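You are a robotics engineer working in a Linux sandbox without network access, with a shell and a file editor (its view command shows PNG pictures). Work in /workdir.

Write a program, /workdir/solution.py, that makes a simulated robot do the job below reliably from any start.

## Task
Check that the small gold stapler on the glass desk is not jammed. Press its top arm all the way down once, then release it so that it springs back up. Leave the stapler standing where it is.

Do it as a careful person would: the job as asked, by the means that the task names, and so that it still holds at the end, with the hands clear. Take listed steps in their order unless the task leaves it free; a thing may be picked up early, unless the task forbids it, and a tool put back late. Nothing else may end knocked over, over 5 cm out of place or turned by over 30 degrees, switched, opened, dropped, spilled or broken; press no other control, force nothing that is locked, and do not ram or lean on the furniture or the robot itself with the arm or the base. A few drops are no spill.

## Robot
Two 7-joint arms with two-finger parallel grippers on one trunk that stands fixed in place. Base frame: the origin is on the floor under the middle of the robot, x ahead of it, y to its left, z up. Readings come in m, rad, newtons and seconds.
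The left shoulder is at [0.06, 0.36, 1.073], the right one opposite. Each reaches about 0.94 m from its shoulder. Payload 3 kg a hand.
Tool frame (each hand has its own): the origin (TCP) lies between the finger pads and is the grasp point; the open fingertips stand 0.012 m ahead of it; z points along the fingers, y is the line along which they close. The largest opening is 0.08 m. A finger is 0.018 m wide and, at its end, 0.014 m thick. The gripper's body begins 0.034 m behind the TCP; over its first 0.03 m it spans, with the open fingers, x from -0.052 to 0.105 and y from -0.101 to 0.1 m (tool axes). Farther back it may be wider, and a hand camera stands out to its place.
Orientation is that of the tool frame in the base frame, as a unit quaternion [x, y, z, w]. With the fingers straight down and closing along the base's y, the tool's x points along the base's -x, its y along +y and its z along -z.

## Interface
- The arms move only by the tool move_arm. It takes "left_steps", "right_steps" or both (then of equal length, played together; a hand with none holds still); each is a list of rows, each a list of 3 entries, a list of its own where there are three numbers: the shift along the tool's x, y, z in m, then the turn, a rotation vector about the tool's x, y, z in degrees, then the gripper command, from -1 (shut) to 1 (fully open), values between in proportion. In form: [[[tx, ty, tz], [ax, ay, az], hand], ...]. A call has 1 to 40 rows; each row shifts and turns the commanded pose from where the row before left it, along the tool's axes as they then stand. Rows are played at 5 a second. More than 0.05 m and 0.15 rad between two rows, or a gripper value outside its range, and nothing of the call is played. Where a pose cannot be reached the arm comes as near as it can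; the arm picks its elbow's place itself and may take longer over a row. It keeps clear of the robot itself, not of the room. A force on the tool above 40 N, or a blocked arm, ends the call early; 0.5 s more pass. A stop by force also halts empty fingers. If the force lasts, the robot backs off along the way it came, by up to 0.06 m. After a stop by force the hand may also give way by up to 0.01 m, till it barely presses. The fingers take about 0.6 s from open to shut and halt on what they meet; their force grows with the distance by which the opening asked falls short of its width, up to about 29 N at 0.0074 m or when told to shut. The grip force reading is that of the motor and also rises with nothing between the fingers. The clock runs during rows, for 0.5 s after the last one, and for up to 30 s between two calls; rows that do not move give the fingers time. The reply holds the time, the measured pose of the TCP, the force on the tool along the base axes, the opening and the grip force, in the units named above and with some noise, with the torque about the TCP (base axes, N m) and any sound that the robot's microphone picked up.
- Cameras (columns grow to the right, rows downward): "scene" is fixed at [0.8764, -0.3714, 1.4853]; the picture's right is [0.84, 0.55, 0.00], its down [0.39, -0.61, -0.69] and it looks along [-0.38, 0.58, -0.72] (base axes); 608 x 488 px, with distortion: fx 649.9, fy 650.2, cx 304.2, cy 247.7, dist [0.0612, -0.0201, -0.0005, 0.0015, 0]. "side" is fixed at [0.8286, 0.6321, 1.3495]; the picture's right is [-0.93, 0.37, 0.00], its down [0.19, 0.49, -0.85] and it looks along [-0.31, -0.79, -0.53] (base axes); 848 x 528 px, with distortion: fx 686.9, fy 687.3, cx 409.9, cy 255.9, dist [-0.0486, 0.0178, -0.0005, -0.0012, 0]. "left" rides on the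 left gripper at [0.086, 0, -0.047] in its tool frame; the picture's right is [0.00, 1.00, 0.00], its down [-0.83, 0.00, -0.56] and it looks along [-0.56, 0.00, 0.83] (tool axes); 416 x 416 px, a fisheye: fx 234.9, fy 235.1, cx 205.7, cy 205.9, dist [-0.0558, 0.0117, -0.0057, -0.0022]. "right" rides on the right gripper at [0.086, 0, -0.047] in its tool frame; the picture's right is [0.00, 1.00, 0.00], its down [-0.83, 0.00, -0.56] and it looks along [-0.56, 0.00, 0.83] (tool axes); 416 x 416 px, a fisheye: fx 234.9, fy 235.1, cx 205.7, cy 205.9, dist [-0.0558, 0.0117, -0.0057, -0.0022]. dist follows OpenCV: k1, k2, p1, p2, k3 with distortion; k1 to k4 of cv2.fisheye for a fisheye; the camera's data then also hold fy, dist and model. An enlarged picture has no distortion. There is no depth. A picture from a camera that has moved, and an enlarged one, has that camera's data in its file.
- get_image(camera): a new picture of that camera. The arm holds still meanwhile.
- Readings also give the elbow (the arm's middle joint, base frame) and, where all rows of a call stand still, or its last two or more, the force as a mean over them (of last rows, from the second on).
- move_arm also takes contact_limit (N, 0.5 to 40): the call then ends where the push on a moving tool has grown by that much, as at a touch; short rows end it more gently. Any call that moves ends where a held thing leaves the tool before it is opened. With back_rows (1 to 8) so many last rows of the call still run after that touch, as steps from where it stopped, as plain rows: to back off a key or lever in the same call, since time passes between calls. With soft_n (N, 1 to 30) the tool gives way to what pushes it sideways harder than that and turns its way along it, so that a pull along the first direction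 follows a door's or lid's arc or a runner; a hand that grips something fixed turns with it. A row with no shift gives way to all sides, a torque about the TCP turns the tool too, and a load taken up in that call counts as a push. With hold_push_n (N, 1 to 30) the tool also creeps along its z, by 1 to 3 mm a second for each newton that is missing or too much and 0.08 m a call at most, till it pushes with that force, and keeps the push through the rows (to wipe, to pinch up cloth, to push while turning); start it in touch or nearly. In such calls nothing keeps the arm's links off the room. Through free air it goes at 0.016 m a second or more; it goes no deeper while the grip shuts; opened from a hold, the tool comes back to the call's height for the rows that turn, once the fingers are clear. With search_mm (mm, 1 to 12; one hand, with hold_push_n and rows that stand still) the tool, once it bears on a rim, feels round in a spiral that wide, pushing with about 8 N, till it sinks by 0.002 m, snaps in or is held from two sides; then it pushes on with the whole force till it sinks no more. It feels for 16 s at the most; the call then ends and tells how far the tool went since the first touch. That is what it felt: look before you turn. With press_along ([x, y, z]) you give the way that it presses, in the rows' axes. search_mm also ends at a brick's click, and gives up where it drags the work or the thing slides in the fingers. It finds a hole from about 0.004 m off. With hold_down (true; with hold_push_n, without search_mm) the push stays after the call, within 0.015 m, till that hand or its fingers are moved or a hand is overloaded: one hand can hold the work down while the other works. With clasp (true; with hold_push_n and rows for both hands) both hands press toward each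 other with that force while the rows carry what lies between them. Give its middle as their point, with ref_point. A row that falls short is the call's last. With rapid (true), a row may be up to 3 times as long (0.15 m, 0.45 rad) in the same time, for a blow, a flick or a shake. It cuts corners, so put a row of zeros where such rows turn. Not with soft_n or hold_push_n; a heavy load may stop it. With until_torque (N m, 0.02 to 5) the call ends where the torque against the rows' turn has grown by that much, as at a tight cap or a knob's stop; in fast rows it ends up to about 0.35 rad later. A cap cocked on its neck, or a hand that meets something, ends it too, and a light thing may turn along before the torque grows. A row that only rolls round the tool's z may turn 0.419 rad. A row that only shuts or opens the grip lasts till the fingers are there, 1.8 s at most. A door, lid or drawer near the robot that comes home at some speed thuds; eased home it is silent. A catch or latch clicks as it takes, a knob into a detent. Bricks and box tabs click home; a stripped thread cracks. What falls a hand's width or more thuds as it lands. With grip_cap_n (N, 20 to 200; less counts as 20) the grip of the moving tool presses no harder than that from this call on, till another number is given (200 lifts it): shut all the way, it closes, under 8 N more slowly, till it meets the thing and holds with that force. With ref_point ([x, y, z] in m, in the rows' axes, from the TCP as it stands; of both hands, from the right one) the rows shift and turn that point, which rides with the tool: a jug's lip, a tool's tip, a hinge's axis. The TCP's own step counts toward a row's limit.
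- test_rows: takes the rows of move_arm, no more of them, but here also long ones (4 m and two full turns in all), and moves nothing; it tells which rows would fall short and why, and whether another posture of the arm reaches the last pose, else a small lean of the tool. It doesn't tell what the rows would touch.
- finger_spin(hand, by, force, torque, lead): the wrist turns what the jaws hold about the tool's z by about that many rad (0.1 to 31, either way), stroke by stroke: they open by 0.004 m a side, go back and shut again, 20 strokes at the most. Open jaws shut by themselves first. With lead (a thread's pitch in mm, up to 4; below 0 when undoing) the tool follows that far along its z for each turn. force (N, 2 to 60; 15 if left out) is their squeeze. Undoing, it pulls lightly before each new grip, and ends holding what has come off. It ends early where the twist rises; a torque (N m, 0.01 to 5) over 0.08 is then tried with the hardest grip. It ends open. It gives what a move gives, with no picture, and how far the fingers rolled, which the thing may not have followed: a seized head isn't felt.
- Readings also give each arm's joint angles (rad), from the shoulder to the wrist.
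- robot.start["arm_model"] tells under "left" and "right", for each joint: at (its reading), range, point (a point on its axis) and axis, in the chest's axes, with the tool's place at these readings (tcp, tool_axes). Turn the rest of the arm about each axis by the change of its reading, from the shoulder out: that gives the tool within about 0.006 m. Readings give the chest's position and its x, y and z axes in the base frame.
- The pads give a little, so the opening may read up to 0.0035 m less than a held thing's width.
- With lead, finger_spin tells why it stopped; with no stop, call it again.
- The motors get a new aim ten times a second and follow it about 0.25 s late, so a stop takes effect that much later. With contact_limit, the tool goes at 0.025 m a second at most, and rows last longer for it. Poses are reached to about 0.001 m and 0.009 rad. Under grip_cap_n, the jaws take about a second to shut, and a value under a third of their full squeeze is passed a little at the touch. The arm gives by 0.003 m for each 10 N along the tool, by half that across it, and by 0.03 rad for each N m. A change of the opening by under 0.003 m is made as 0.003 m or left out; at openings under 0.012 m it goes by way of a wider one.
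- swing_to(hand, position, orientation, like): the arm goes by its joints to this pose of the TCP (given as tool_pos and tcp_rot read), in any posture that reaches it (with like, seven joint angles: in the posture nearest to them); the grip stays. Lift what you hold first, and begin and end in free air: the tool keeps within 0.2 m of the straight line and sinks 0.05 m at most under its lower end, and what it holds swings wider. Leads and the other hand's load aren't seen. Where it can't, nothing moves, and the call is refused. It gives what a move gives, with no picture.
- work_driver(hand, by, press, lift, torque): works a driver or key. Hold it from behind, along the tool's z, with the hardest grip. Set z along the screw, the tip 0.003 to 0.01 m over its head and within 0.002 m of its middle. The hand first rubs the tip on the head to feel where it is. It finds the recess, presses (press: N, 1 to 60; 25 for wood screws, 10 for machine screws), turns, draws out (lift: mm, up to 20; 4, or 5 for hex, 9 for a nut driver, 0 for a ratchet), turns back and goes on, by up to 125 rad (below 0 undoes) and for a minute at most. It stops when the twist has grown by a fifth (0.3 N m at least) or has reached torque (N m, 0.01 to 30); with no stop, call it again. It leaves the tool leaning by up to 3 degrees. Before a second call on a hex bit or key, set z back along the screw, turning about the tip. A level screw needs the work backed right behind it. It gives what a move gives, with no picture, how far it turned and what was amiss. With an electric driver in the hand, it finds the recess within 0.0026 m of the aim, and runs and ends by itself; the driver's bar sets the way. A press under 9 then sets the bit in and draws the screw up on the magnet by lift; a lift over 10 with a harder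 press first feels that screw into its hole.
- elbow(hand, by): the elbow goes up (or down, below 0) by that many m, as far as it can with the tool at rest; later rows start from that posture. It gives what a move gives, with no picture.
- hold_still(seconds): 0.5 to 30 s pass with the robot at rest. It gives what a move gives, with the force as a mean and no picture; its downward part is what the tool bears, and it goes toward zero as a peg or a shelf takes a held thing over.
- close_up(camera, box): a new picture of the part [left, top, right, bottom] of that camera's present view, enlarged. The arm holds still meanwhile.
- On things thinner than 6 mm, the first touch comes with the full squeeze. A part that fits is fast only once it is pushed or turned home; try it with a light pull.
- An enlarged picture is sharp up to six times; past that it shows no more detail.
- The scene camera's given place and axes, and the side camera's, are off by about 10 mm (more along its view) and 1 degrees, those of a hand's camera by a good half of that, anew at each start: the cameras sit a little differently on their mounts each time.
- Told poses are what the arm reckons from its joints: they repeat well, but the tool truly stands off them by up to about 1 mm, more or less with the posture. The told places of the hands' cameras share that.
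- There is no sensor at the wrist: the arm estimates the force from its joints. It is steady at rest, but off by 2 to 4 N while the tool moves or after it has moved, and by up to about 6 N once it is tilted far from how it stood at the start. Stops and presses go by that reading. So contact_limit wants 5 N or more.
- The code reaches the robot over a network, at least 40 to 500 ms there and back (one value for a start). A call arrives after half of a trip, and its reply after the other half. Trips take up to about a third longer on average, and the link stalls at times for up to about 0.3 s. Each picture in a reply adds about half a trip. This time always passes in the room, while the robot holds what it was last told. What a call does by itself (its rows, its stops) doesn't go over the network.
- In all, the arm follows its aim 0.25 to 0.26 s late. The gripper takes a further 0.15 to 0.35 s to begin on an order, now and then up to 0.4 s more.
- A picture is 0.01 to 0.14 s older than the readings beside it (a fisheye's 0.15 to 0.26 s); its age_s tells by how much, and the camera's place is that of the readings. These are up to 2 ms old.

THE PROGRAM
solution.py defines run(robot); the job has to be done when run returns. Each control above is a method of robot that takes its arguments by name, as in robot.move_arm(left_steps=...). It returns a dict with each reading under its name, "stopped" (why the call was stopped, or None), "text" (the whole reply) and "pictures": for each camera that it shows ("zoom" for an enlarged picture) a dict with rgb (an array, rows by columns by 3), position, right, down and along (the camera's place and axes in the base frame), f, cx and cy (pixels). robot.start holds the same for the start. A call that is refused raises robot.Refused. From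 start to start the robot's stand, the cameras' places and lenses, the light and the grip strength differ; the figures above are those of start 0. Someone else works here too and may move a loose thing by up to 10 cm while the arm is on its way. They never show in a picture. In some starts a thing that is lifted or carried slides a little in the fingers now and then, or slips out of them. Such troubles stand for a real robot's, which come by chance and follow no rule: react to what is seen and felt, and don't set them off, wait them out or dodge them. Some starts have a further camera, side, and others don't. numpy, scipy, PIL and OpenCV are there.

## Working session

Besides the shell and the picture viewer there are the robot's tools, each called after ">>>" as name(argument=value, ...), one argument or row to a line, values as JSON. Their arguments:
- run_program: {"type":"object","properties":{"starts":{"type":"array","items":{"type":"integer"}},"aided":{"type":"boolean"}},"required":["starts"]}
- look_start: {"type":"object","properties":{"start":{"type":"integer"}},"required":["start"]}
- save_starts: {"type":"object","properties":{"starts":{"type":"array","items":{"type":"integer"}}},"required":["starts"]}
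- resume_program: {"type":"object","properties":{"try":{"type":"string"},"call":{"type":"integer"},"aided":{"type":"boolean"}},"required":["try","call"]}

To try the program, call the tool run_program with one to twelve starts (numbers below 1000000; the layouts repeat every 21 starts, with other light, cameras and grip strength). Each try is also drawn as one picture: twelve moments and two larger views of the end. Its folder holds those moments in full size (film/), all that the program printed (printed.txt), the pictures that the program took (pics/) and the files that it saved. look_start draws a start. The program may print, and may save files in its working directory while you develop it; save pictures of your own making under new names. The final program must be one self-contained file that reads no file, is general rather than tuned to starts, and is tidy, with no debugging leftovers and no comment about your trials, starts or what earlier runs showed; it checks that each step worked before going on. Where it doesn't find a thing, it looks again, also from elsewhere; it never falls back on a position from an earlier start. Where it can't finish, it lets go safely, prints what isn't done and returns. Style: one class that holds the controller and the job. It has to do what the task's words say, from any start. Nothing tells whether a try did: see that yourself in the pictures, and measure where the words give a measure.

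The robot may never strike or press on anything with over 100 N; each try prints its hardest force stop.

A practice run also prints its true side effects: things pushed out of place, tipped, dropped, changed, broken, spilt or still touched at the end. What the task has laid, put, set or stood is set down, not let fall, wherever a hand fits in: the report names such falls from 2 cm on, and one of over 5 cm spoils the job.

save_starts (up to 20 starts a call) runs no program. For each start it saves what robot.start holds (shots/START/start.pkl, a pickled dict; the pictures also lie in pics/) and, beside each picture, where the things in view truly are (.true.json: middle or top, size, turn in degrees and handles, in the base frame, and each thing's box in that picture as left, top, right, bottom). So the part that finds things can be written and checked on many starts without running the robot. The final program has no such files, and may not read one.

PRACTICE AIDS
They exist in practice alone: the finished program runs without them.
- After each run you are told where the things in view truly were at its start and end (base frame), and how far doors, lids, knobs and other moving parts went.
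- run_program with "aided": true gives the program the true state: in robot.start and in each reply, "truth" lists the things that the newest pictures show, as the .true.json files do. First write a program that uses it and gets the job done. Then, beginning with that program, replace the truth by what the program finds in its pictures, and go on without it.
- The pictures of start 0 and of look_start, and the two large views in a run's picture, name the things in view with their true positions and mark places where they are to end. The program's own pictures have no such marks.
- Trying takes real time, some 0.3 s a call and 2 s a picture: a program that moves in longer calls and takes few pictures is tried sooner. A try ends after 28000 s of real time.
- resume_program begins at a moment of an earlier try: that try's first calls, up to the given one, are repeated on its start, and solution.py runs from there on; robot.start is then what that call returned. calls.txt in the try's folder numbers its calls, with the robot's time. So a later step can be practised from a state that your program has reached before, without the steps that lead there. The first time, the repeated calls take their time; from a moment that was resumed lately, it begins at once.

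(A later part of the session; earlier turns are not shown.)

```bash
cd /workdir && wc -l solution.py && cat solution.py
```

```text
551 solution.py
"""Press the small gold stapler's top arm all the way down once and let it spring back.

A stapler pose is [x, y, z, yaw]: the middle of its top face and the heading of its nose.
The hand works with shut fingers, leaning away from its shoulder with its camera on top: that
gives the longest reach, and the camera looks almost straight down past the fingertips.
"""
import cv2
import numpy as np
from scipy.optimize import least_squares
from scipy.spatial.transform import Rotation

UP = np.array([0.0, 0.0, 1.0])


class StaplerCheck:
    """Finds the stapler, presses its nose to the stop, releases it and checks the result."""

    # The stapler, in m. Arm and base: half length, half width and radius of the corners.
    ARM = (0.0462, 0.0126, 0.0048)
    BASE = (0.0486, 0.0135, 0.0080)
    HEIGHT = 0.033
    PRESS_POINT = np.array([0.031, 0.0, 0.0])
    DESK_HEIGHTS = (0.60, 0.98)
    ROUGH_FIT = 0.0025      # the most by which an outline may differ to be worth a closer look
    GOOD_FIT = 0.0008       # and to count as the stapler

    # The hand, in its tool frame.
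    CAMERA = np.array([0.086, 0.0, -0.047])
    TIP = np.array([-0.009, 0.0, 0.012])        # the lowest edge of the leaning fingers
    WRIST = np.array([-0.088, 0.0, -0.207])
    FINGER_FACE = 0.009                         # x of the fingers' side that the camera sees
    FINGER = np.array([[8.3, 9.9], [13.1, 9.9], [13.1, -5.8], [14.6, -5.8], [22.0, -18.0],
                       [14.6, -18.0], [7.4, -5.8], [8.3, -5.8]]) / 1000     # its white part: y, z
    LOOK_LEAN = np.radians(42)
    SHUT = -1
    STILL = [[0, 0, 0], [0, 0, 0], SHUT]

    # The press, in m and N.
    HOVER = 0.015
    STEP = 0.003
    FULL_PUSH = 22.0
    MOST_PUSH = 32.0
    LEAST_TRAVEL = 0.0025
    MOST_TRAVEL = 0.013
    OVERDRIVE = 0.03        # how far under the top the arm may have to aim to push that hard
    ATTEMPTS = 6

    def __init__(self, robot):
        self.robot = robot
        self.state = robot.start
        self.hand = None
        self.shape = self.stapler_shape()
        self.mount_error = {"left": np.zeros(3), "right": np.zeros(3)}
        self.shoulder, self.span = {}, {}
        chest = np.array(robot.start["chest position"])
        for hand in ("left", "right"):
            joints = np.array(robot.start["arm_model"][hand]["point"])
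            self.shoulder[hand] = chest + joints[1] @ np.array(robot.start["chest axes"])
            self.span[hand] = np.linalg.norm(joints[[3, 4]] - joints[[1, 3]], axis=1).sum()

    # ---------------------------------------------------------------- the job

    def run(self):
        try:
            print(self.check_stapler())
        except (RuntimeError, self.robot.Refused) as trouble:
            print(f"Not done: {trouble}")
        try:
            self.withdraw()
        except (RuntimeError, self.robot.Refused) as trouble:
            print(f"The hand did not get all the way back: {trouble}")

    def check_stapler(self):
        pose, stiff_end = None, None
        for _ in range(self.ATTEMPTS):
            pose = self.locate(pose)
            if stiff_end is not None and np.cos(pose[3] - stiff_end) > 0:
                pose[3] += np.pi
            if not self.hover_over(pose):
                continue
            outcome, travel, push = self.press_and_release()
            if outcome == "missed":
                continue
            if outcome == "stiff" and stiff_end is None:
                stiff_end = pose[3]
                continue
            if outcome == "stiff":
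                raise RuntimeError("the stapler is jammed: neither end of its arm goes down")
            if outcome != "sprang back":
                raise RuntimeError(f"the stapler's arm went down {travel * 1000:.1f} mm, {outcome}")
            moved = self.check_standing(pose)
            return (f"Done: the arm went down {travel * 1000:.1f} mm to its stop under {push:.0f} N "
                    f"and sprang back. The stapler is not jammed and stands within "
                    f"{moved * 1000:.1f} mm of where it was.")
        raise RuntimeError("the fingertip could not be set on the stapler's arm")

    def locate(self, last_seen):
        """The stapler's pose, on which a look from the side and one from above agree."""
        for guess in self.guesses(last_seen):
            for _ in range(4):
                self.take_hand(self.hand_for(guess))
                side, nose_known = self.look_from_side(guess)
                if side is None:
                    break
                guess = side
                if not nose_known:
                    continue
                top = self.look_from_above(side)
                if top is None:
                    continue
                guess = top
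                agree = np.linalg.norm(top[:3] - side[:3]) < 0.035 and np.cos(top[3] - side[3]) > 0.9
                if agree and self.hand_for(top) == self.hand:
                    return top
        raise RuntimeError("the stapler was not found")

    def guesses(self, last_seen):
        """Places worth a close look: from the fixed cameras, then from a sweep of each hand."""
        if last_seen is not None:
            yield last_seen
        fixed = [name for name in self.robot.start["pictures"] if name not in self.shoulder]
        seen = [s for name in fixed for s in self.sightings(self.picture(name), self.ROUGH_FIT)]
        yield from self.distinct(seen)[:2]
        for hand, inward in (("left", -1), ("right", 1)):
            for heading in np.radians([25 * inward, 0]):
                self.take_hand(hand)
                home = np.array(self.robot.start[f"{hand}_tool_pos"])
                home[2] = max(home[2], self.shoulder[hand][2] - 0.05)
                self.travel(home, self.leaning(heading, np.radians(60)))
                yield from self.distinct(self.sightings(self.picture(hand), self.ROUGH_FIT))[:1]

    def look_from_side(self, guess):
        """Look into the gap under the arm. Returns the pose, and whether its nose was told."""
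        normal = np.array([-np.sin(guess[3]), np.cos(guess[3]), 0])
        normal *= 1 if normal @ (self.shoulder[self.hand] - guess[:3]) > 0 else -1
        height = max(0.25, self.shoulder[self.hand][2] - guess[2])
        self.bring(self.CAMERA, guess[:3] + height * (UP + 0.8 * normal), self.LOOK_LEAN)
        view = self.picture(self.hand)
        pose = self.stapler_in(view)
        if pose is None:
            return None, False
        darker = self.darker_end(view, pose)
        if darker < 0:
            pose[3] += np.pi
        return pose, abs(darker) > 0.1

    def look_from_above(self, guess):
        """The exact pose, its nose the way of the guess, or None."""
        heading = self.heading(guess[:3])
        half_depth = self.BASE[0] * abs(np.cos(guess[3] - heading)) + self.BASE[1]
        back = half_depth * np.array([np.cos(heading), np.sin(heading), 0])
        self.bring(self.CAMERA, guess[:3] + 0.17 * UP - back, self.LOOK_LEAN)
        view = self.picture(self.hand)
        if not self.calibrate(view):
            return None
        pose = self.stapler_in(self.corrected(view))
        if pose is not None and np.cos(pose[3] - guess[3]) < 0:
            pose[3] += np.pi
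        return pose

    def hover_over(self, pose):
        """Bring the fingertip just over the nose. True if the stapler is still under it."""
        point = self.place(pose, self.PRESS_POINT)
        lean, slack = self.press_lean(self.hand, point)
        if slack < -0.01:
            raise RuntimeError("the stapler is out of reach")
        self.bring(self.TIP, point + 0.06 * UP, lean)
        rotation = self.leaning(self.heading(point), lean)
        target = point + self.HOVER * UP - rotation.apply(self.TIP)
        self.play(self.rows_to(target, rotation, 0.005) + [self.STILL] * 3, contact_limit=10)
        there = not self.state["stopped"] and np.linalg.norm(self.tool()[0] - target) < 0.004
        if there and self.still_at(self.corrected(self.picture(self.hand)), pose):
            return True
        self.rise(0.06)
        return False

    def press_and_release(self):
        """Push straight down in small steps till the tip sinks no more, then lift it again.

        The robot's arm is springy, so the tip lags behind its aim in step with the push.
        Returns what happened, how far the stapler's arm went down and the hardest push.
        """
        rotation = self.tool()[1]
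        down = rotation.inv().apply(-self.STEP * UP)
        top, idle = self.tool()[0][2], self.upward_force()
        sunk, touch, push = [0.0], None, 0.0
        at_stop = False
        while not at_stop and push < self.MOST_PUSH:
            self.play([[down.tolist(), [0, 0, 0], self.SHUT]] + [self.STILL] * 2)
            sunk.append(top - self.tool()[0][2])
            push = self.upward_force() - idle
            lag = self.STEP * (len(sunk) - 1) - sunk[-1]
            if touch is None and lag > 0.0015:
                touch = len(sunk) - 1
            if self.state["stopped"] or sunk[-1] > self.HOVER + self.MOST_TRAVEL or lag > 0.04:
                break
            at_stop = push > self.FULL_PUSH and len(sunk) > 2 and sunk[-1] - sunk[-3] < 0.0007

        travel = sunk[-1] - sunk[touch] if touch else 0.0
        if not touch or push < self.FULL_PUSH / 2:
            outcome = "missed"
        elif travel < self.LEAST_TRAVEL:
            outcome = "stiff"
        elif not at_stop:
            outcome = "but came to no firm stop"
        else:
            # Back at the aim just after the touch, only a sprung arm holds the tip as high as then.
            steps = len(sunk) - 2 - touch
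            self.play([[(-down).tolist(), [0, 0, 0], self.SHUT]] * steps + [self.STILL] * 2)
            followed = top - self.tool()[0][2] - sunk[touch + 1] < 0.001
            outcome = "sprang back" if followed else "but did not spring back"
        self.rise(0.08, rotation)
        return outcome, travel, push

    def check_standing(self, pose):
        """Look again after the press. Returns how far the stapler has shifted."""
        for _ in range(2):
            after = self.look_from_above(pose)
            if after is None:
                self.look_from_side(pose)
                continue
            moved = np.linalg.norm(after[:2] - pose[:2])
            if moved > 0.03 or abs(after[2] - pose[2]) > 0.008 or np.cos(after[3] - pose[3]) < 0.94:
                raise RuntimeError("the stapler was pressed, but no longer stands as it did")
            return moved
        raise RuntimeError("the stapler was pressed, but could not be seen standing afterwards")

    # ---------------------------------------------------------------- moving

    def tool(self):
        return (np.array(self.state[f"{self.hand}_tool_pos"]),
                Rotation.from_quat(self.state[f"{self.hand}_tcp_rot"]))

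    def upward_force(self):
        return self.state.get(f"{self.hand}_mean force", self.state[f"{self.hand}_wrist_force"])[2]

    def heading(self, point, hand=None):
        away = point - self.shoulder[hand or self.hand]
        return np.arctan2(away[1], away[0])

    @staticmethod
    def leaning(heading, lean):
        """The tool tipped from straight down toward the heading, with its camera on top."""
        return Rotation.from_euler("xyz", [np.pi, -lean, heading])

    def press_lean(self, hand, point):
        """The least lean that presses this point with reach to spare, and that spare reach."""
        options = []
        for lean in np.radians(np.arange(36, 55, 2)):
            rotation = self.leaning(self.heading(point, hand), lean)
            wrist = point - self.OVERDRIVE * UP + rotation.apply(self.WRIST - self.TIP)
            options.append((lean, self.span[hand] - np.linalg.norm(wrist - self.shoulder[hand])))
        return max(options, key=lambda option: min(option[1], 0.012))

    def hand_for(self, pose):
        """The hand that reaches the stapler best; one at work goes on unless it is clearly worse."""
        point = self.place(pose, self.PRESS_POINT) if self.hand else pose[:3]
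        if self.hand and self.press_lean(self.hand, point)[1] > 0.005:
            return self.hand
        return min(self.shoulder, key=lambda hand: np.linalg.norm(point - self.shoulder[hand])
                   - 0.01 * (hand == self.hand))

    def play(self, rows, **options):
        self.state = self.robot.move_arm(**{f"{self.hand}_steps": rows}, **options)

    def rows_to(self, position, rotation, step):
        """Rows for a straight move with an even turn."""
        here, facing = self.tool()
        turn = (facing.inv() * rotation).as_rotvec()
        count = int(max(np.linalg.norm(position - here) / step, np.linalg.norm(turn) / 0.1)) + 1
        rows = []
        for k in range(count):
            axes = facing * Rotation.from_rotvec(turn * k / count)
            rows.append([axes.inv().apply((position - here) / count).tolist(),
                         np.degrees(turn / count).tolist(), self.SHUT])
        return rows

    def play_freely(self, rows):
        """Rows through free air, where a stop means that something is in the way."""
        for first in range(0, len(rows), 39):
            self.play(rows[first:first + 39] + [self.STILL])
            if self.state["stopped"]:
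                raise RuntimeError(f"the arm was stopped on its way ({self.state['stopped']})")

    def travel(self, position, rotation):
        self.play_freely(self.rows_to(position, rotation, 0.025))

    def bring(self, part, point, lean):
        """Bring a part of the leaning hand, given in its tool frame, to a point."""
        rotation = self.leaning(self.heading(point), lean)
        self.travel(point - rotation.apply(part), rotation)

    def rise(self, height, rotation=None):
        """Straight up, so that nothing under the fingertip is dragged along."""
        count = int(height / 0.008) + 1
        rotation = self.tool()[1] if rotation is None else rotation
        shift = rotation.inv().apply(UP * height / count)
        self.play_freely([[shift.tolist(), [0, 0, 0], self.SHUT]] * count)

    def take_hand(self, hand):
        """Work with this hand from now on: shut it and roll its camera to the far side."""
        if hand == self.hand:
            return
        self.withdraw()
        self.hand = hand
        model = self.robot.start["arm_model"][hand]
        way = np.sign(np.dot(model["axis"][6], model["tool_axes"][2]))
        roll = way * np.degrees(-np.pi - self.state[f"{hand}_joint angles"][6])
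        count = int(abs(roll) / 18) + 1
        self.play_freely([[[0, 0, 0], [0, 0, float(roll / count)], self.SHUT]] * count)

    def withdraw(self):
        """Take the working hand up and back to where it began."""
        if self.hand is None:
            return
        home = np.array(self.robot.start[f"{self.hand}_tool_pos"])
        below = min(home[2] - self.tool()[0][2], 0.08)
        if below > 0.01:
            self.rise(below)
        self.travel(home, self.leaning(self.heading(home), 0))

    # ---------------------------------------------------------------- cameras

    def picture(self, camera):
        return self.robot.get_image(camera=camera)["pictures"][camera]

    @staticmethod
    def axes(view):
        return np.array([view["right"], view["down"], view["along"]])

    @staticmethod
    def lens(view):
        matrix = np.array([[view["f"], 0, view["cx"]],
                           [0, view.get("fy", view["f"]), view["cy"]], [0, 0, 1]], float)
        return matrix, np.asarray(view.get("dist", np.zeros(5)), float)

    def project(self, view, points):
        """The pixels of base-frame points."""
        local = (np.reshape(points, (-1, 3)) - view["position"]) @ self.axes(view).T
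        model = cv2.fisheye if view.get("model") == "fisheye" else cv2
        pixels = model.projectPoints(local[:, None], np.zeros(3), np.zeros(3), *self.lens(view))[0]
        return pixels[:, 0]

    def rays(self, view, pixels):
        """Base-frame unit rays through pixels."""
        model = cv2.fisheye if view.get("model") == "fisheye" else cv2
        flat = model.undistortPoints(np.asarray(pixels, float)[:, None], *self.lens(view))[:, 0]
        rays = np.column_stack([flat, np.ones(len(flat))]) @ self.axes(view)
        return rays / np.linalg.norm(rays, axis=1, keepdims=True)

    def sample(self, view, image, grid):
        """The image's values at a grid (rows by columns by 3) of base-frame points."""
        pixels = self.project(view, grid).reshape(*grid.shape[:2], 2).astype(np.float32)
        return cv2.remap(image, pixels, None, cv2.INTER_LINEAR, borderMode=cv2.BORDER_REPLICATE)

    def cover(self, view, points):
        """The mask of what the hull of base-frame points covers in a view."""
        hull = cv2.convexHull(np.round(self.project(view, points)).astype(np.int32))
        return cv2.fillConvexPoly(np.zeros(view["rgb"].shape[:2], np.uint8), hull, 1)

    def corrected(self, view):
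        """A view of the hand's camera with the measured error of its mount taken out."""
        shift = self.tool()[1].apply(self.mount_error[self.hand])
        return dict(view, position=np.asarray(view["position"]) + shift)

    def calibrate(self, view):
        """Measure how the hand's camera sits on its mount from how it sees the shut fingers."""
        grain, margin = 0.00025, 0.022
        ys, zs = np.arange(-0.026, 0.026, grain), np.arange(-0.018, 0.014, grain)
        pattern = np.zeros((len(zs), len(ys)), np.uint8)
        for side in (-1, 1):
            corners = (self.FINGER * [side, 1] - [ys[0], zs[0]]) / grain
            cv2.fillPoly(pattern, [np.round(corners * 16).astype(np.int32)], 255, cv2.LINE_AA, 4)
        near = (cv2.dilate(pattern, np.ones((17, 17), np.uint8)) > 0).astype(np.float32)
        pattern = cv2.GaussianBlur(pattern.astype(np.float32), (0, 0), 1.5)

        y, z = np.meshgrid(np.arange(ys[0] - margin, ys[-1] + margin, grain),
                           np.arange(zs[0] - margin, zs[-1] + margin, grain))
        blue = np.sqrt(view["rgb"][:, :, 2].astype(np.float32))
        position, rotation = self.tool()
        best, error = 0.0, None
        for dx in np.arange(-margin, margin, 0.001):
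            face = np.dstack([np.full_like(y, self.FINGER_FACE - dx), y, z])
            flat = self.sample(view, blue, position + face @ rotation.as_matrix().T)
            match = cv2.matchTemplate(flat, pattern, cv2.TM_CCOEFF_NORMED, mask=near)
            _, score, _, (column, row) = cv2.minMaxLoc(np.nan_to_num(match, posinf=0, neginf=0))
            if score > best:
                best, error = score, np.array([dx, margin - column * grain, margin - row * grain])
        if best < 0.6:
            return False
        self.mount_error[self.hand] = error
        return True

    # ---------------------------------------------------------------- seeing the stapler

    def stapler_shape(self):
        """Points on the rounded corners of the arm and of the base, which span its outline."""
        around = np.linspace(0, np.pi / 2, 5)
        a, e = (g.ravel() for g in np.meshgrid(around, np.radians([-45, 0, 30, 60, 90])))
        length, width, r = self.ARM
        corner = [np.column_stack([length - r + r * np.cos(a) * np.cos(e),
                                   width - r + r * np.sin(a) * np.cos(e), r * np.sin(e) - r])]
        length, width, r = self.BASE
        for rise in (0.001, 0.005):
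            corner.append(np.column_stack([length - r + r * np.cos(around),
                                           width - r + r * np.sin(around),
                                           np.full(len(around), rise - self.HEIGHT)]))
        return np.vstack([np.vstack(corner) * [u, w, 1] for u in (-1, 1) for w in (-1, 1)])

    @staticmethod
    def place(pose, points):
        """Points of the stapler's own frame (x toward the nose) in the base frame."""
        c, s = np.cos(pose[3]), np.sin(pose[3])
        return np.asarray(points) @ np.array([[c, s, 0], [-s, c, 0], [0, 0, 1]]) + pose[:3]

    @staticmethod
    def goldness(view):
        """High on yellow; about zero on grey, white and the brown of wood."""
        r, g, b = cv2.split(cv2.GaussianBlur(view["rgb"].astype(np.float32), (0, 0), 1.0))
        gold = np.minimum(r, g) - b - 0.6 * np.abs(r - g)
        return gold - np.median(gold)

    def gold_patches(self, view):
        """Masks of the larger gold patches of a view."""
        gold = self.goldness(view)
        for level in (9, 14, 22):
            mask = cv2.morphologyEx((gold > level).astype(np.uint8), cv2.MORPH_CLOSE,
                                    np.ones((5, 5), np.uint8))
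            _, labels, stats, _ = cv2.connectedComponentsWithStats(mask)
            for label in 1 + np.argsort(-stats[1:, cv2.CC_STAT_AREA])[:10]:
                patch = labels == label
                if patch.sum() > 80 and np.percentile(gold[patch], 75) > 14:
                    yield patch.astype(np.uint8)

    @staticmethod
    def outlines(view, patch):
        """Outlines of the bright thing at a patch, without its dim mirror image in the glass.

        Glare on the top outshines the sides, so a low threshold is offered beside the even one.
        """
        hull = cv2.convexHull(cv2.findNonZero(patch))
        left, top, width, height = cv2.boundingRect(hull)
        rim = 2 + max(width, height) // 16
        left, top = max(left - 2 * rim, 0), max(top - 2 * rim, 0)
        crop = np.s_[top:top + height + 4 * rim, left:left + width + 4 * rim]
        green = view["rgb"][crop][:, :, 1].astype(np.float32)
        inside = cv2.fillConvexPoly(np.zeros(green.shape, np.uint8), hull - [left, top], 1)
        away = cv2.distanceTransform(1 - inside, cv2.DIST_L2, 3)
        if not (away > rim).any():
            return
        lit, ground = np.percentile(green[patch[crop] > 0], 65), np.median(green[away > rim])
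        if lit < ground + 25:
            return
        fine = 3
        green, away = (cv2.resize(image, None, fx=fine, fy=fine) for image in (green, away))
        for share in (0.5, 0.3):
            bright = (green > ground + share * (lit - ground)) & (away <= rim)
            _, labels, stats, _ = cv2.connectedComponentsWithStats(bright.astype(np.uint8))
            areas = stats[1:, cv2.CC_STAT_AREA]
            body = np.isin(labels, 1 + np.flatnonzero(areas > 0.08 * areas.max(initial=0)))
            if body.sum() > 40 * fine ** 2:
                corners = cv2.convexHull(cv2.findNonZero(body.astype(np.uint8)))[:, 0]
                yield (corners + 0.5) / fine - 0.5 + [left, top]

    def fit(self, view, outline):
        """The misfit in m and the pose at which the stapler best shows this outline."""
        rays = self.rays(view, outline)
        middle = rays.max(0) + rays.min(0)
        middle /= np.linalg.norm(middle)
        if not (rays @ middle).min() > 0.8:
            return np.inf, None
        angles = np.linspace(0, 2 * np.pi, 48, endpoint=False)
        across = np.linalg.svd(middle[None])[2][1:].T @ [np.cos(angles), np.sin(angles)]

        def extents(directions):
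            return (directions @ across / (directions @ middle)[:, None]).max(0)

        seen = extents(rays)
        distance = self.BASE[0] / seen.max()

        def misfit(pose):
            return (extents(self.place(pose, self.shape) - view["position"]) - seen) * distance

        start = view["position"] + middle * distance + UP * self.HEIGHT / 2
        best = min((least_squares(misfit, [*start, yaw], loss="soft_l1", f_scale=0.001,
                                  x_scale=[1, 1, 1, 20], max_nfev=25)
                    for yaw in np.arange(4) * np.pi / 4), key=lambda result: result.cost)
        return np.abs(best.fun).mean(), best.x

    def sightings(self, view, tolerance):
        """(misfit, pose) of the gold things in a view that have the stapler's shape."""
        fits = [self.fit(view, outline) for patch in self.gold_patches(view)
                for outline in self.outlines(view, patch)]
        return [(misfit, pose) for misfit, pose in fits if misfit < tolerance
                and self.DESK_HEIGHTS[0] < pose[2] - self.HEIGHT < self.DESK_HEIGHTS[1]
                and min(np.linalg.norm(pose[:3] - s) for s in self.shoulder.values()) < 1.1]

    @staticmethod
    def distinct(sightings):
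        """The poses of the best sightings, the best first and one for each place."""
        poses = []
        for _, pose in sorted(sightings, key=lambda sighting: sighting[0]):
            if all(np.linalg.norm(pose[:3] - other[:3]) > 0.1 for other in poses):
                poses.append(pose)
        return poses

    def stapler_in(self, view):
        return next(iter(self.distinct(self.sightings(view, self.GOOD_FIT))), None)

    def darker_end(self, view, pose):
        """Above 0 if the end that the pose calls the nose is the darker one under the arm.

        The nose has the dark magazine and anvil there, the other end the gold hinge block.
        Gives 0 if the view does not look into that gap.
        """
        sight = view["position"] - pose[:3]
        sideways = sight @ [-np.sin(pose[3]), np.cos(pose[3]), 0]
        if abs(sideways) < 0.6 * sight[2]:
            return 0.0
        pixels = self.project(view, self.place(pose, self.shape))
        size = np.array(view["rgb"].shape[1::-1])
        half = min(0.7 * np.ptp(pixels, axis=0).max(), size.min() / 2)
        centre = np.clip(pixels.mean(0), half, size - half)
        box = [int(v) for v in (*(centre - half), *(centre + half))]
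        zoom = self.robot.close_up(camera=self.hand, box=box)["pictures"]["zoom"]
        u, z = np.meshgrid(np.linspace(0.030, 0.042, 13), np.linspace(-0.018, -0.011, 8))
        w = np.full_like(u, np.sign(sideways) * self.ARM[1])
        green = zoom["rgb"][:, :, 1].astype(np.float32)
        nose, tail = (self.sample(zoom, green, self.place(pose, np.dstack([end * u, w, z]))).mean()
                      for end in (1, -1))
        return (tail - nose) / (tail + nose + 1)

    def still_at(self, view, pose):
        """Whether the gold that shows beside the fingers fits this pose better than shifted ones."""
        position, rotation = self.tool()
        corners = np.vstack([self.FINGER, [[0.04, -0.034]]])
        fingers = [[self.FINGER_FACE, side * y, z] for y, z in corners for side in (-1, 1)]
        hidden = cv2.dilate(self.cover(view, position + rotation.apply(fingers)), np.ones((7, 7)))
        body = self.place(pose, self.shape)
        region = cv2.dilate(self.cover(view, body), np.ones((41, 41))) > hidden
        gold = self.goldness(view)[region]
        shifts = [(0, 0), (0.01, 0), (-0.01, 0), (0, 0.007), (0, -0.007)]
        scores = []
        for along, across in shifts:
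            shifted = self.place(pose, self.shape + [along, across, 0])
            scores.append(np.corrcoef(gold, self.cover(view, shifted)[region])[0, 1])
        return scores[0] > 0.5 and np.argmax(scores) == 0


def run(robot):
    StaplerCheck(robot).run()
```

```bash
cd /workdir && ls -la . dev runs shots | head -100
```

```text
.:
total 56
drwxr-xr-x  7 agent agent  4096 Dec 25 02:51 .
drwxr-xr-x 22 root  root   4096 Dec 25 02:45 ..
drwxr-xr-x  2 agent agent  4096 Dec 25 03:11 dev
drwxr-xr-x  2 agent agent  4096 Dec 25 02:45 pics
drwxr-xr-x 18 agent agent  4096 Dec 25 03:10 runs
drwxr-xr-x 22 agent agent  4096 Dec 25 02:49 shots
-rw-r--r--  1 agent agent 27075 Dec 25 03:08 solution.py
drwxr-xr-x  3 agent agent  4096 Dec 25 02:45 start0

dev:
total 8708
drwxr-xr-x 2 agent agent    4096 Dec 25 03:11 .
drwxr-xr-x 7 agent agent    4096 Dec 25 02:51 ..
-rw-r--r-- 1 agent agent    3573 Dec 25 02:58 collect1.py
-rw-r--r-- 1 agent agent     629 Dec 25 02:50 crops.py
-rw-r--r-- 1 agent agent     684 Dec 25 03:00 gold.py
-rw-r--r-- 1 agent agent 1452720 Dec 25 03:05 m.png
-rw-r--r-- 1 agent agent 3875452 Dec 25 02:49 m1.png
-rw-r--r-- 1 agent agent 2629436 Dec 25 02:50 m2.png
-rw-r--r-- 1 agent agent  868369 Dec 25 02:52 m3.png
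-rw-r--r-- 1 agent agent     552 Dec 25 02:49 mont.py
-rw-r--r-- 1 agent agent     615 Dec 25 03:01 shape.pkl
-rw-r--r-- 1 agent agent    3632 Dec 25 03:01 shape.py
-rw-r--r-- 1 agent agent     378 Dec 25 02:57 sheet.py
-rw-r--r-- 1 agent agent     723 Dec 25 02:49 summ.py
-rw-r--r-- 1 agent agent    1266 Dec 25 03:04 t1.py
-rw-r--r-- 1 agent agent    1801 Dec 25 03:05 t2.py
-rw-r--r-- 1 agent agent    2117 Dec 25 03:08 t3.py
-rw-r--r-- 1 agent agent   27075 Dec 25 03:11 v1.py

runs:
total 72
drwxr-xr-x 18 agent agent 4096 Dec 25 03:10 .
drwxr-xr-x  7 agent agent 4096 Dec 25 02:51 ..
drwxr-xr-x  4 agent agent 4096 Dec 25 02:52 002_start2
drwxr-xr-x  4 agent agent 4096 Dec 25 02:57 003_start0
drwxr-xr-x  4 agent agent 4096 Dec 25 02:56 003_start1
drwxr-xr-x  4 agent agent 4096 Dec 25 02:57 003_start3
drwxr-xr-x  4 agent agent 4096 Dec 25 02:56 003_start4
drwxr-xr-x  4 agent agent 4096 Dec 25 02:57 003_start5
drwxr-xr-x  4 agent agent 4096 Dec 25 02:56 003_start6
drwxr-xr-x  4 agent agent 4096 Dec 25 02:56 003_start7
drwxr-xr-x  4 agent agent 4096 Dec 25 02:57 003_start8
drwxr-xr-x  4 agent agent 4096 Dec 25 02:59 004_start16
drwxr-xr-x  4 agent agent 4096 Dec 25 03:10 005_start10
drwxr-xr-x  4 agent agent 4096 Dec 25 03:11 005_start17
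drwxr-xr-x  4 agent agent 4096 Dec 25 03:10 005_start20
drwxr-xr-x  4 agent agent 4096 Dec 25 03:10 005_start21
drwxr-xr-x  4 agent agent 4096 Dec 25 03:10 005_start22
drwxr-xr-x  4 agent agent 4096 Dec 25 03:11 005_start9

shots:
total 88
drwxr-xr-x 22 agent agent 4096 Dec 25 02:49 .
drwxr-xr-x  7 agent agent 4096 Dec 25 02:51 ..
drwxr-xr-x  3 agent agent 4096 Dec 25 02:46 0
drwxr-xr-x  3 agent agent 4096 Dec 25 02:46 1
drwxr-xr-x  3 agent agent 4096 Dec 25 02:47 10
drwxr-xr-x  3 agent agent 4096 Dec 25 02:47 11
drwxr-xr-x  3 agent agent 4096 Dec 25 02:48 12
drwxr-xr-x  3 agent agent 4096 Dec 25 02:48 13
drwxr-xr-x  3 agent agent 4096 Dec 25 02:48 14
drwxr-xr-x  3 agent agent 4096 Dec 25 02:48 15
drwxr-xr-x  3 agent agent 4096 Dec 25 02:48 16
drwxr-xr-x  3 agent agent 4096 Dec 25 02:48 17
drwxr-xr-x  3 agent agent 4096 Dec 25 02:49 18
drwxr-xr-x  3 agent agent 4096 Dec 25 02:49 19
drwxr-xr-x  3 agent agent 4096 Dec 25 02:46 2
drwxr-xr-x  3 agent agent 4096 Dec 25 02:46 3
drwxr-xr-x  3 agent agent 4096 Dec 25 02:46 4
drwxr-xr-x  3 agent agent 4096 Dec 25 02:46 5
drwxr-xr-x  3 agent agent 4096 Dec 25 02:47 6
drwxr-xr-x  3 agent agent 4096 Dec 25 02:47 7
drwxr-xr-x  3 agent agent 4096 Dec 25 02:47 8
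drwxr-xr-x  3 agent agent 4096 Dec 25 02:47 9
```

>>> run_program(
  starts=[23,24,25,26,27,28,1001,4242,31337,77777,250013,999998],
)

```text
start 23: the program ran to its end; ended at 53 s after 31 calls; force stops 0; side effects: none; picture: runs/006_start23/film.png
truly, at the start (base frame, m): stapler arm middle [0.889, 0.049, 0.786], turned to -0.0 degrees (shut 0.0, open 5.0)
truly, at the end (base frame, m): stapler arm middle [0.889, 0.048, 0.786], turned to -0.0 degrees (shut 0.0, open 5.0)
truly, parts that move: stapler arm turns from 0 (shut) to 5 (open) degrees: -0 at the start, -0 to 4.6 on the way, -0 at the end; microphone plug release tab slides from 0 (shut) to 2 (open) mm: -0 at the start, -0 to -0 on the way, -0 at the end; microphone arm turns from 0 (shut) to 120 (open) degrees: 0 at the start, 0 to 0 on the way, 0 at the end; record button slides from 0 (shut) to 2 (open) mm: -0 at the start, -0 to -0 on the way, -0 at the end; level fader slides from 0 (shut) to 100 (open) mm: 8 at the start, 8 to 8 on the way, 8 at the end; phones knob turns from 0 (shut) to 270 (open) degrees: 90 at the start, 90 to 90 on the way, 90 at the end; phone side button slides from 0 (shut) to 1 (open) mm: -0 at the start, -0 to -0 on the way, -0 at the end; mouse menu button slides from 0 (shut) to 1 (open) mm: -0 at the start, -0 to -0 on the way, -0 at the end
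Done: the arm went down 6.3 mm to its stop under 24 N and sprang back. The stapler is not jammed and stands within 0.6 mm of where it was.

start 24: the program ran to its end; ended at 53 s after 30 calls; force stops 0; side effects: none; picture: runs/006_start24/film.png
truly, at the start (base frame, m): stapler arm middle [0.839, 0.049, 0.786], turned to -0.0 degrees (shut 0.0, open 5.0); mouse mat middle [0.858, 0.423, 0.761], turned -90.0 degrees; computer mouse middle [0.863, 0.491, 0.783], turned -93.0 degrees; mouse menu button middle [0.895, 0.472, 0.787], slid to -0.0 (shut 0.0, open 0.001); mouse wheel middle [0.897, 0.489, 0.787], turned to -0.0 degrees (shut 0.0, open 360.0); microphone grille middle [0.983, 0.186, 0.881], turned -176.0 degrees; mouse main button middle [0.898, 0.506, 0.787], slid to -0.0 (shut 0.0, open 0.001); small stapler middle [0.84, 0.05, 0.771], turned -30.0 degrees
truly, at the end (base frame, m): stapler arm middle [0.84, 0.049, 0.786], turned to -0.0 degrees (shut 0.0, open 5.0); mouse mat middle [0.858, 0.423, 0.761], turned -90.0 degrees; computer mouse middle [0.863, 0.491, 0.783], turned -93.0 degrees; mouse menu button middle [0.895, 0.472, 0.787], slid to -0.0 (shut 0.0, open 0.001); mouse wheel middle [0.897, 0.489, 0.787], turned to -0.0 degrees (shut 0.0, open 360.0); microphone grille middle [0.983, 0.186, 0.881], turned -176.0 degrees; mouse main button middle [0.898, 0.506, 0.787], slid to -0.0 (shut 0.0, open 0.001); small stapler middle [0.84, 0.05, 0.771], turned -30.0 degrees
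truly, parts that move: stapler arm turns from 0 (shut) to 5 (open) degrees: -0 at the start, -0 to 4.6 on the way, -0 at the end; mouse menu button slides from 0 (shut) to 1 (open) mm: -0 at the start, -0 to -0 on the way, -0 at the end; mouse wheel turns from 0 (shut) to 360 (open) degrees: -0 at the start, -0 to -0 on the way, -0 at the end; mouse main button slides from 0 (shut) to 1 (open) mm: -0 at the start, -0 to -0 on the way, -0 at the end; microphone plug release tab slides from 0 (shut) to 2 (open) mm: -0 at the start, -0 to -0 on the way, -0 at the end; microphone arm turns from 0 (shut) to 120 (open) degrees: 0 at the start, 0 to 0 on the way, 0 at the end; next button slides from 0 (shut) to 2 (open) mm: -0 at the start, -0 to -0 on the way, -0 at the end; record button slides from 0 (shut) to 2 (open) mm: -0 at the start, -0 to -0 on the way, -0 at the end
Done: the arm went down 5.8 mm to its stop under 23 N and sprang back. The stapler is not jammed and stands within 0.3 mm of where it was.

start 25: the program ran to its end; ended at 46 s after 30 calls; force stops 0; side effects: none; picture: runs/006_start25/film.png
truly, at the start (base frame, m): stapler arm middle [0.889, 0.099, 0.786], turned to -0.0 degrees (shut 0.0, open 5.0); small stapler middle [0.89, 0.1, 0.771], turned -30.0 degrees
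truly, at the end (base frame, m): stapler arm middle [0.89, 0.098, 0.786], turned to -0.0 degrees (shut 0.0, open 5.0); small stapler middle [0.891, 0.1, 0.771], turned -30.0 degrees
truly, parts that move: stapler arm turns from 0 (shut) to 5 (open) degrees: -0 at the start, -0 to 4.6 on the way, -0 at the end; microphone plug release tab slides from 0 (shut) to 2 (open) mm: -0 at the start, -0 to -0 on the way, -0 at the end; mouse menu button slides from 0 (shut) to 1 (open) mm: -0 at the start, -0 to -0 on the way, -0 at the end; mouse wheel turns from 0 (shut) to 360 (open) degrees: -0 at the start, -0 to -0 on the way, -0 at the end; microphone arm turns from 0 (shut) to 120 (open) degrees: 0 at the start, 0 to 0 on the way, 0 at the end; mark button slides from 0 (shut) to 2 (open) mm: -0 at the start, -0 to -0 on the way, -0 at the end; click button slides from 0 (shut) to 2 (open) mm: -0 at the start, -0 to -0 on the way, -0 at the end; level fader slides from 0 (shut) to 100 (open) mm: 8 at the start, 8 to 8 on the way, 8 at the end
Done: the arm went down 5.6 mm to its stop under 24 N and sprang back. The stapler is not jammed and stands within 0.9 mm of where it was.

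start 26: the program ran to its end; ended at 54 s after 31 calls; force stops 0; side effects: none; picture: runs/006_start26/film.png
truly, at the start (base frame, m): stapler arm middle [0.889, 0.049, 0.786], turned to -0.0 degrees (shut 0.0, open 5.0)
truly, at the end (base frame, m): stapler arm middle [0.889, 0.048, 0.786], turned to -0.0 degrees (shut 0.0, open 5.0)
truly, parts that move: stapler arm turns from 0 (shut) to 5 (open) degrees: -0 at the start, -0 to 4.6 on the way, -0 at the end; microphone plug release tab slides from 0 (shut) to 2 (open) mm: -0 at the start, -0 to -0 on the way, -0 at the end; microphone arm turns from 0 (shut) to 120 (open) degrees: 0 at the start, 0 to 0 on the way, 0 at the end; level fader slides from 0 (shut) to 100 (open) mm: 8 at the start, 8 to 8 on the way, 8 at the end; phones knob turns from 0 (shut) to 270 (open) degrees: 90 at the start, 90 to 90 on the way, 90 at the end; phone side button slides from 0 (shut) to 1 (open) mm: -0 at the start, -0 to -0 on the way, -0 at the end; mouse menu button slides from 0 (shut) to 1 (open) mm: -0 at the start, -0 to -0 on the way, -0 at the end; pan knob turns from 0 (shut) to 270 (open) degrees: 135 at the start, 135 to 135 on the way, 135 at the end
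Done: the arm went down 6.1 mm to its stop under 25 N and sprang back. The stapler is not jammed and stands within 0.3 mm of where it was.

start 27: the program ran to its end; ended at 56 s after 30 calls; force stops 0; side effects: none; picture: runs/006_start27/film.png
truly, at the start (base frame, m): stapler arm middle [0.839, 0.049, 0.786], turned to -0.0 degrees (shut 0.0, open 5.0); small stapler middle [0.84, 0.05, 0.771], turned -30.0 degrees; microphone grille middle [0.983, 0.186, 0.881], turned -176.0 degrees
truly, at the end (base frame, m): stapler arm middle [0.84, 0.049, 0.786], turned to -0.0 degrees (shut 0.0, open 5.0); small stapler middle [0.84, 0.05, 0.771], turned -30.0 degrees; microphone grille middle [0.983, 0.186, 0.881], turned -176.0 degrees
truly, parts that move: stapler arm turns from 0 (shut) to 5 (open) degrees: -0 at the start, -0 to 4.6 on the way, -0 at the end; microphone plug release tab slides from 0 (shut) to 2 (open) mm: -0 at the start, -0 to -0 on the way, -0 at the end; microphone arm turns from 0 (shut) to 120 (open) degrees: 0 at the start, 0 to 0 on the way, 0 at the end; record button slides from 0 (shut) to 2 (open) mm: -0 at the start, -0 to -0 on the way, -0 at the end; level fader slides from 0 (shut) to 100 (open) mm: 8 at the start, 8 to 8 on the way, 8 at the end; phones knob turns from 0 (shut) to 270 (open) degrees: 90 at the start, 90 to 90 on the way, 90 at the end; phone side button slides from 0 (shut) to 1 (open) mm: -0 at the start, -0 to -0 on the way, -0 at the end; mouse menu button slides from 0 (shut) to 1 (open) mm: -0 at the start, -0 to -0 on the way, -0 at the end
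Done: the arm went down 5.5 mm to its stop under 25 N and sprang back. The stapler is not jammed and stands within 0.4 mm of where it was.

start 28: the program ran to its end; ended at 49 s after 31 calls; force stops 0; side effects: none; picture: runs/006_start28/film.png
truly, at the start (base frame, m): stapler arm middle [0.889, 0.099, 0.786], turned to -0.0 degrees (shut 0.0, open 5.0)
truly, at the end (base frame, m): stapler arm middle [0.89, 0.099, 0.786], turned to -0.0 degrees (shut 0.0, open 5.0)
truly, parts that move: stapler arm turns from 0 (shut) to 5 (open) degrees: -0 at the start, -0 to 4.6 on the way, -0 at the end; microphone plug release tab slides from 0 (shut) to 2 (open) mm: -0 at the start, -0 to -0 on the way, -0 at the end; microphone arm turns from 0 (shut) to 120 (open) degrees: 0 at the start, 0 to 0 on the way, 0 at the end; next button slides from 0 (shut) to 2 (open) mm: -0 at the start, -0 to -0 on the way, -0 at the end; record button slides from 0 (shut) to 2 (open) mm: -0 at the start, -0 to -0 on the way, -0 at the end; play button slides from 0 (shut) to 2 (open) mm: -0 at the start, -0 to -0 on the way, -0 at the end; level fader slides from 0 (shut) to 100 (open) mm: 8 at the start, 8 to 8 on the way, 8 at the end; phones knob turns from 0 (shut) to 270 (open) degrees: 90 at the start, 90 to 90 on the way, 90 at the end
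Done: the arm went down 6.0 mm to its stop under 25 N and sprang back. The stapler is not jammed and stands within 0.5 mm of where it was.

start 1001: the program ran to its end; ended at 50 s after 30 calls; force stops 0; side effects: none; picture: runs/006_start1001/film.png
truly, at the start (base frame, m): stapler arm middle [0.889, 0.049, 0.786], turned to -0.0 degrees (shut 0.0, open 5.0)
truly, at the end (base frame, m): stapler arm middle [0.889, 0.048, 0.786], turned to -0.0 degrees (shut 0.0, open 5.0)
truly, parts that move: stapler arm turns from 0 (shut) to 5 (open) degrees: -0 at the start, -0 to 4.6 on the way, -0 at the end; microphone plug release tab slides from 0 (shut) to 2 (open) mm: -0 at the start, -0 to -0 on the way, -0 at the end; microphone arm turns from 0 (shut) to 120 (open) degrees: 0 at the start, 0 to 0 on the way, 0 at the end; record button slides from 0 (shut) to 2 (open) mm: -0 at the start, -0 to -0 on the way, -0 at the end; level fader slides from 0 (shut) to 100 (open) mm: 8 at the start, 8 to 8 on the way, 8 at the end; phones knob turns from 0 (shut) to 270 (open) degrees: 90 at the start, 90 to 90 on the way, 90 at the end; phone side button slides from 0 (shut) to 1 (open) mm: -0 at the start, -0 to -0 on the way, -0 at the end; mouse menu button slides from 0 (shut) to 1 (open) mm: -0 at the start, -0 to -0 on the way, -0 at the end
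Done: the arm went down 5.1 mm to its stop under 25 N and sprang back. The stapler is not jammed and stands within 0.9 mm of where it was.

start 4242: the program ran to its end; ended at 48 s after 30 calls; force stops 0; side effects: none; picture: runs/006_start4242/film.png
truly, at the start (base frame, m): stapler arm middle [0.839, 0.049, 0.786], turned to -0.0 degrees (shut 0.0, open 5.0); mouse mat middle [0.858, 0.423, 0.761], turned -90.0 degrees; computer mouse middle [0.863, 0.491, 0.783], turned -93.0 degrees
truly, at the end (base frame, m): stapler arm middle [0.839, 0.05, 0.786], turned to -0.0 degrees (shut 0.0, open 5.0); mouse mat middle [0.858, 0.423, 0.761], turned -90.0 degrees; computer mouse middle [0.863, 0.491, 0.783], turned -93.0 degrees
truly, parts that move: stapler arm turns from 0 (shut) to 5 (open) degrees: -0 at the start, -0 to 4.6 on the way, -0 at the end; microphone plug release tab slides from 0 (shut) to 2 (open) mm: -0 at the start, -0 to -0 on the way, -0 at the end; microphone arm turns from 0 (shut) to 120 (open) degrees: 0 at the start, 0 to 0 on the way, 0 at the end; next button slides from 0 (shut) to 2 (open) mm: -0 at the start, -0 to -0 on the way, -0 at the end; record button slides from 0 (shut) to 2 (open) mm: -0 at the start, -0 to -0 on the way, -0 at the end; play button slides from 0 (shut) to 2 (open) mm: -0 at the start, -0 to -0 on the way, -0 at the end; loop button slides from 0 (shut) to 2 (open) mm: -0 at the start, -0 to -0 on the way, -0 at the end; stop button slides from 0 (shut) to 2 (open) mm: -0 at the start, -0 to -0 on the way, -0 at the end
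Done: the arm went down 5.5 mm to its stop under 25 N and sprang back. The stapler is not jammed and stands within 0.7 mm of where it was.

start 31337: the program ran to its end; ended at 55 s after 30 calls; force stops 0; side effects: none; picture: runs/006_start31337/film.png
truly, at the start (base frame, m): stapler arm middle [0.889, 0.049, 0.786], turned to -0.0 degrees (shut 0.0, open 5.0); small stapler middle [0.89, 0.05, 0.771], turned -30.0 degrees; mouse mat middle [0.908, 0.423, 0.761], turned -90.0 degrees; microphone grille middle [1.033, 0.186, 0.881], turned -176.0 degrees; computer mouse middle [0.913, 0.491, 0.783], turned -93.0 degrees; microphone middle [1.037, 0.121, 0.86], turned -176.0 degrees; mouse menu button middle [0.945, 0.472, 0.787], slid to -0.0 (shut 0.0, open 0.001)
truly, at the end (base frame, m): stapler arm middle [0.889, 0.048, 0.786], turned to -0.0 degrees (shut 0.0, open 5.0); small stapler middle [0.89, 0.049, 0.771], turned -30.0 degrees; mouse mat middle [0.908, 0.423, 0.761], turned -90.0 degrees; microphone grille middle [1.033, 0.186, 0.881], turned -176.0 degrees; computer mouse middle [0.913, 0.491, 0.783], turned -93.0 degrees; microphone middle [1.037, 0.121, 0.86], turned -176.0 degrees; mouse menu button middle [0.945, 0.472, 0.787], slid to -0.0 (shut 0.0, open 0.001)
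truly, parts that move: stapler arm turns from 0 (shut) to 5 (open) degrees: -0 at the start, -0 to 4.6 on the way, -0 at the end; mouse menu button slides from 0 (shut) to 1 (open) mm: -0 at the start, -0 to -0 on the way, -0 at the end; microphone plug release tab slides from 0 (shut) to 2 (open) mm: -0 at the start, -0 to -0 on the way, -0 at the end; microphone arm turns from 0 (shut) to 120 (open) degrees: 0 at the start, 0 to 0 on the way, 0 at the end; record button slides from 0 (shut) to 2 (open) mm: -0 at the start, -0 to -0 on the way, -0 at the end; level fader slides from 0 (shut) to 100 (open) mm: 8 at the start, 8 to 8 on the way, 8 at the end; phones knob turns from 0 (shut) to 270 (open) degrees: 90 at the start, 90 to 90 on the way, 90 at the end; phone side button slides from 0 (shut) to 1 (open) mm: -0 at the start, -0 to -0 on the way, -0 at the end
Done: the arm went down 5.6 mm to its stop under 24 N and sprang back. The stapler is not jammed and stands within 0.4 mm of where it was.

start 77777: the program ran to its end; ended at 56 s after 31 calls; force stops 0; side effects: none; picture: runs/006_start77777/film.png
truly, at the start (base frame, m): stapler arm middle [0.889, 0.049, 0.786], turned to -0.0 degrees (shut 0.0, open 5.0); mouse mat middle [0.908, 0.423, 0.761], turned -90.0 degrees; computer mouse middle [0.913, 0.491, 0.783], turned -93.0 degrees; mouse menu button middle [0.945, 0.472, 0.787], slid to -0.0 (shut 0.0, open 0.001); small stapler middle [0.89, 0.05, 0.771], turned -30.0 degrees; mouse wheel middle [0.947, 0.489, 0.787], turned to -0.0 degrees (shut 0.0, open 360.0)
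truly, at the end (base frame, m): stapler arm middle [0.89, 0.049, 0.786], turned to -0.0 degrees (shut 0.0, open 5.0); mouse mat middle [0.908, 0.423, 0.761], turned -90.0 degrees; computer mouse middle [0.913, 0.491, 0.783], turned -93.0 degrees; small stapler middle [0.89, 0.05, 0.771], turned -30.0 degrees; mouse menu button middle [0.945, 0.472, 0.787], slid to -0.0 (shut 0.0, open 0.001); mouse wheel middle [0.947, 0.489, 0.787], turned to -0.0 degrees (shut 0.0, open 360.0)
truly, parts that move: stapler arm turns from 0 (shut) to 5 (open) degrees: -0 at the start, -0 to 4.6 on the way, -0 at the end; mouse menu button slides from 0 (shut) to 1 (open) mm: -0 at the start, -0 to -0 on the way, -0 at the end; mouse wheel turns from 0 (shut) to 360 (open) degrees: -0 at the start, -0 to -0 on the way, -0 at the end; microphone plug release tab slides from 0 (shut) to 2 (open) mm: -0 at the start, -0 to -0 on the way, -0 at the end; microphone arm turns from 0 (shut) to 120 (open) degrees: 0 at the start, 0 to 0 on the way, 0 at the end; level fader slides from 0 (shut) to 100 (open) mm: 8 at the start, 8 to 8 on the way, 8 at the end; phones knob turns from 0 (shut) to 270 (open) degrees: 90 at the start, 90 to 90 on the way, 90 at the end; phone side button slides from 0 (shut) to 1 (open) mm: -0 at the start, -0 to -0 on the way, -0 at the end
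Done: the arm went down 5.9 mm to its stop under 26 N and sprang back. The stapler is not jammed and stands within 1.1 mm of where it was.

start 250013: the program ran to its end; ended at 46 s after 30 calls; force stops 0; side effects: none; picture: runs/006_start250013/film.png
truly, at the start (base frame, m): stapler arm middle [0.889, 0.049, 0.786], turned to -0.0 degrees (shut 0.0, open 5.0)
truly, at the end (base frame, m): stapler arm middle [0.89, 0.048, 0.786], turned to -0.0 degrees (shut 0.0, open 5.0)
truly, parts that move: stapler arm turns from 0 (shut) to 5 (open) degrees: -0 at the start, -0 to 4.6 on the way, -0 at the end; microphone plug release tab slides from 0 (shut) to 2 (open) mm: -0 at the start, -0 to -0 on the way, -0 at the end; microphone arm turns from 0 (shut) to 120 (open) degrees: 0 at the start, 0 to 0 on the way, 0 at the end; next button slides from 0 (shut) to 2 (open) mm: -0 at the start, -0 to -0 on the way, -0 at the end; record button slides from 0 (shut) to 2 (open) mm: -0 at the start, -0 to -0 on the way, -0 at the end; level fader slides from 0 (shut) to 100 (open) mm: 8 at the start, 8 to 8 on the way, 8 at the end; phones knob turns from 0 (shut) to 270 (open) degrees: 90 at the start, 90 to 90 on the way, 90 at the end; phone side button slides from 0 (shut) to 1 (open) mm: -0 at the start, -0 to -0 on the way, -0 at the end
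Done: the arm went down 5.3 mm to its stop under 22 N and sprang back. The stapler is not jammed and stands within 0.5 mm of where it was.

start 999998: the program ran to its end; ended at 61 s after 31 calls; force stops 0; side effects: none; picture: runs/006_start999998/film.png
truly, at the start (base frame, m): stapler arm middle [0.889, 0.049, 0.786], turned to -0.0 degrees (shut 0.0, open 5.0)
truly, at the end (base frame, m): stapler arm middle [0.89, 0.049, 0.786], turned to -0.0 degrees (shut 0.0, open 5.0)
truly, parts that move: stapler arm turns from 0 (shut) to 5 (open) degrees: -0 at the start, -0 to 4.6 on the way, -0 at the end; microphone plug release tab slides from 0 (shut) to 2 (open) mm: -0 at the start, -0 to -0 on the way, -0 at the end; microphone arm turns from 0 (shut) to 120 (open) degrees: 0 at the start, 0 to 0 on the way, 0 at the end; next button slides from 0 (shut) to 2 (open) mm: -0 at the start, -0 to -0 on the way, -0 at the end; record button slides from 0 (shut) to 2 (open) mm: -0 at the start, -0 to -0 on the way, -0 at the end; play button slides from 0 (shut) to 2 (open) mm: -0 at the start, -0 to -0 on the way, -0 at the end; back button slides from 0 (shut) to 2 (open) mm: -0 at the start, -0 to -0 on the way, -0 at the end; level fader slides from 0 (shut) to 100 (open) mm: 8 at the start, 8 to 8 on the way, 8 at the end
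Done: the arm went down 6.0 mm to its stop under 26 N and sprang back. The stapler is not jammed and stands within 0.4 mm of where it was.
```

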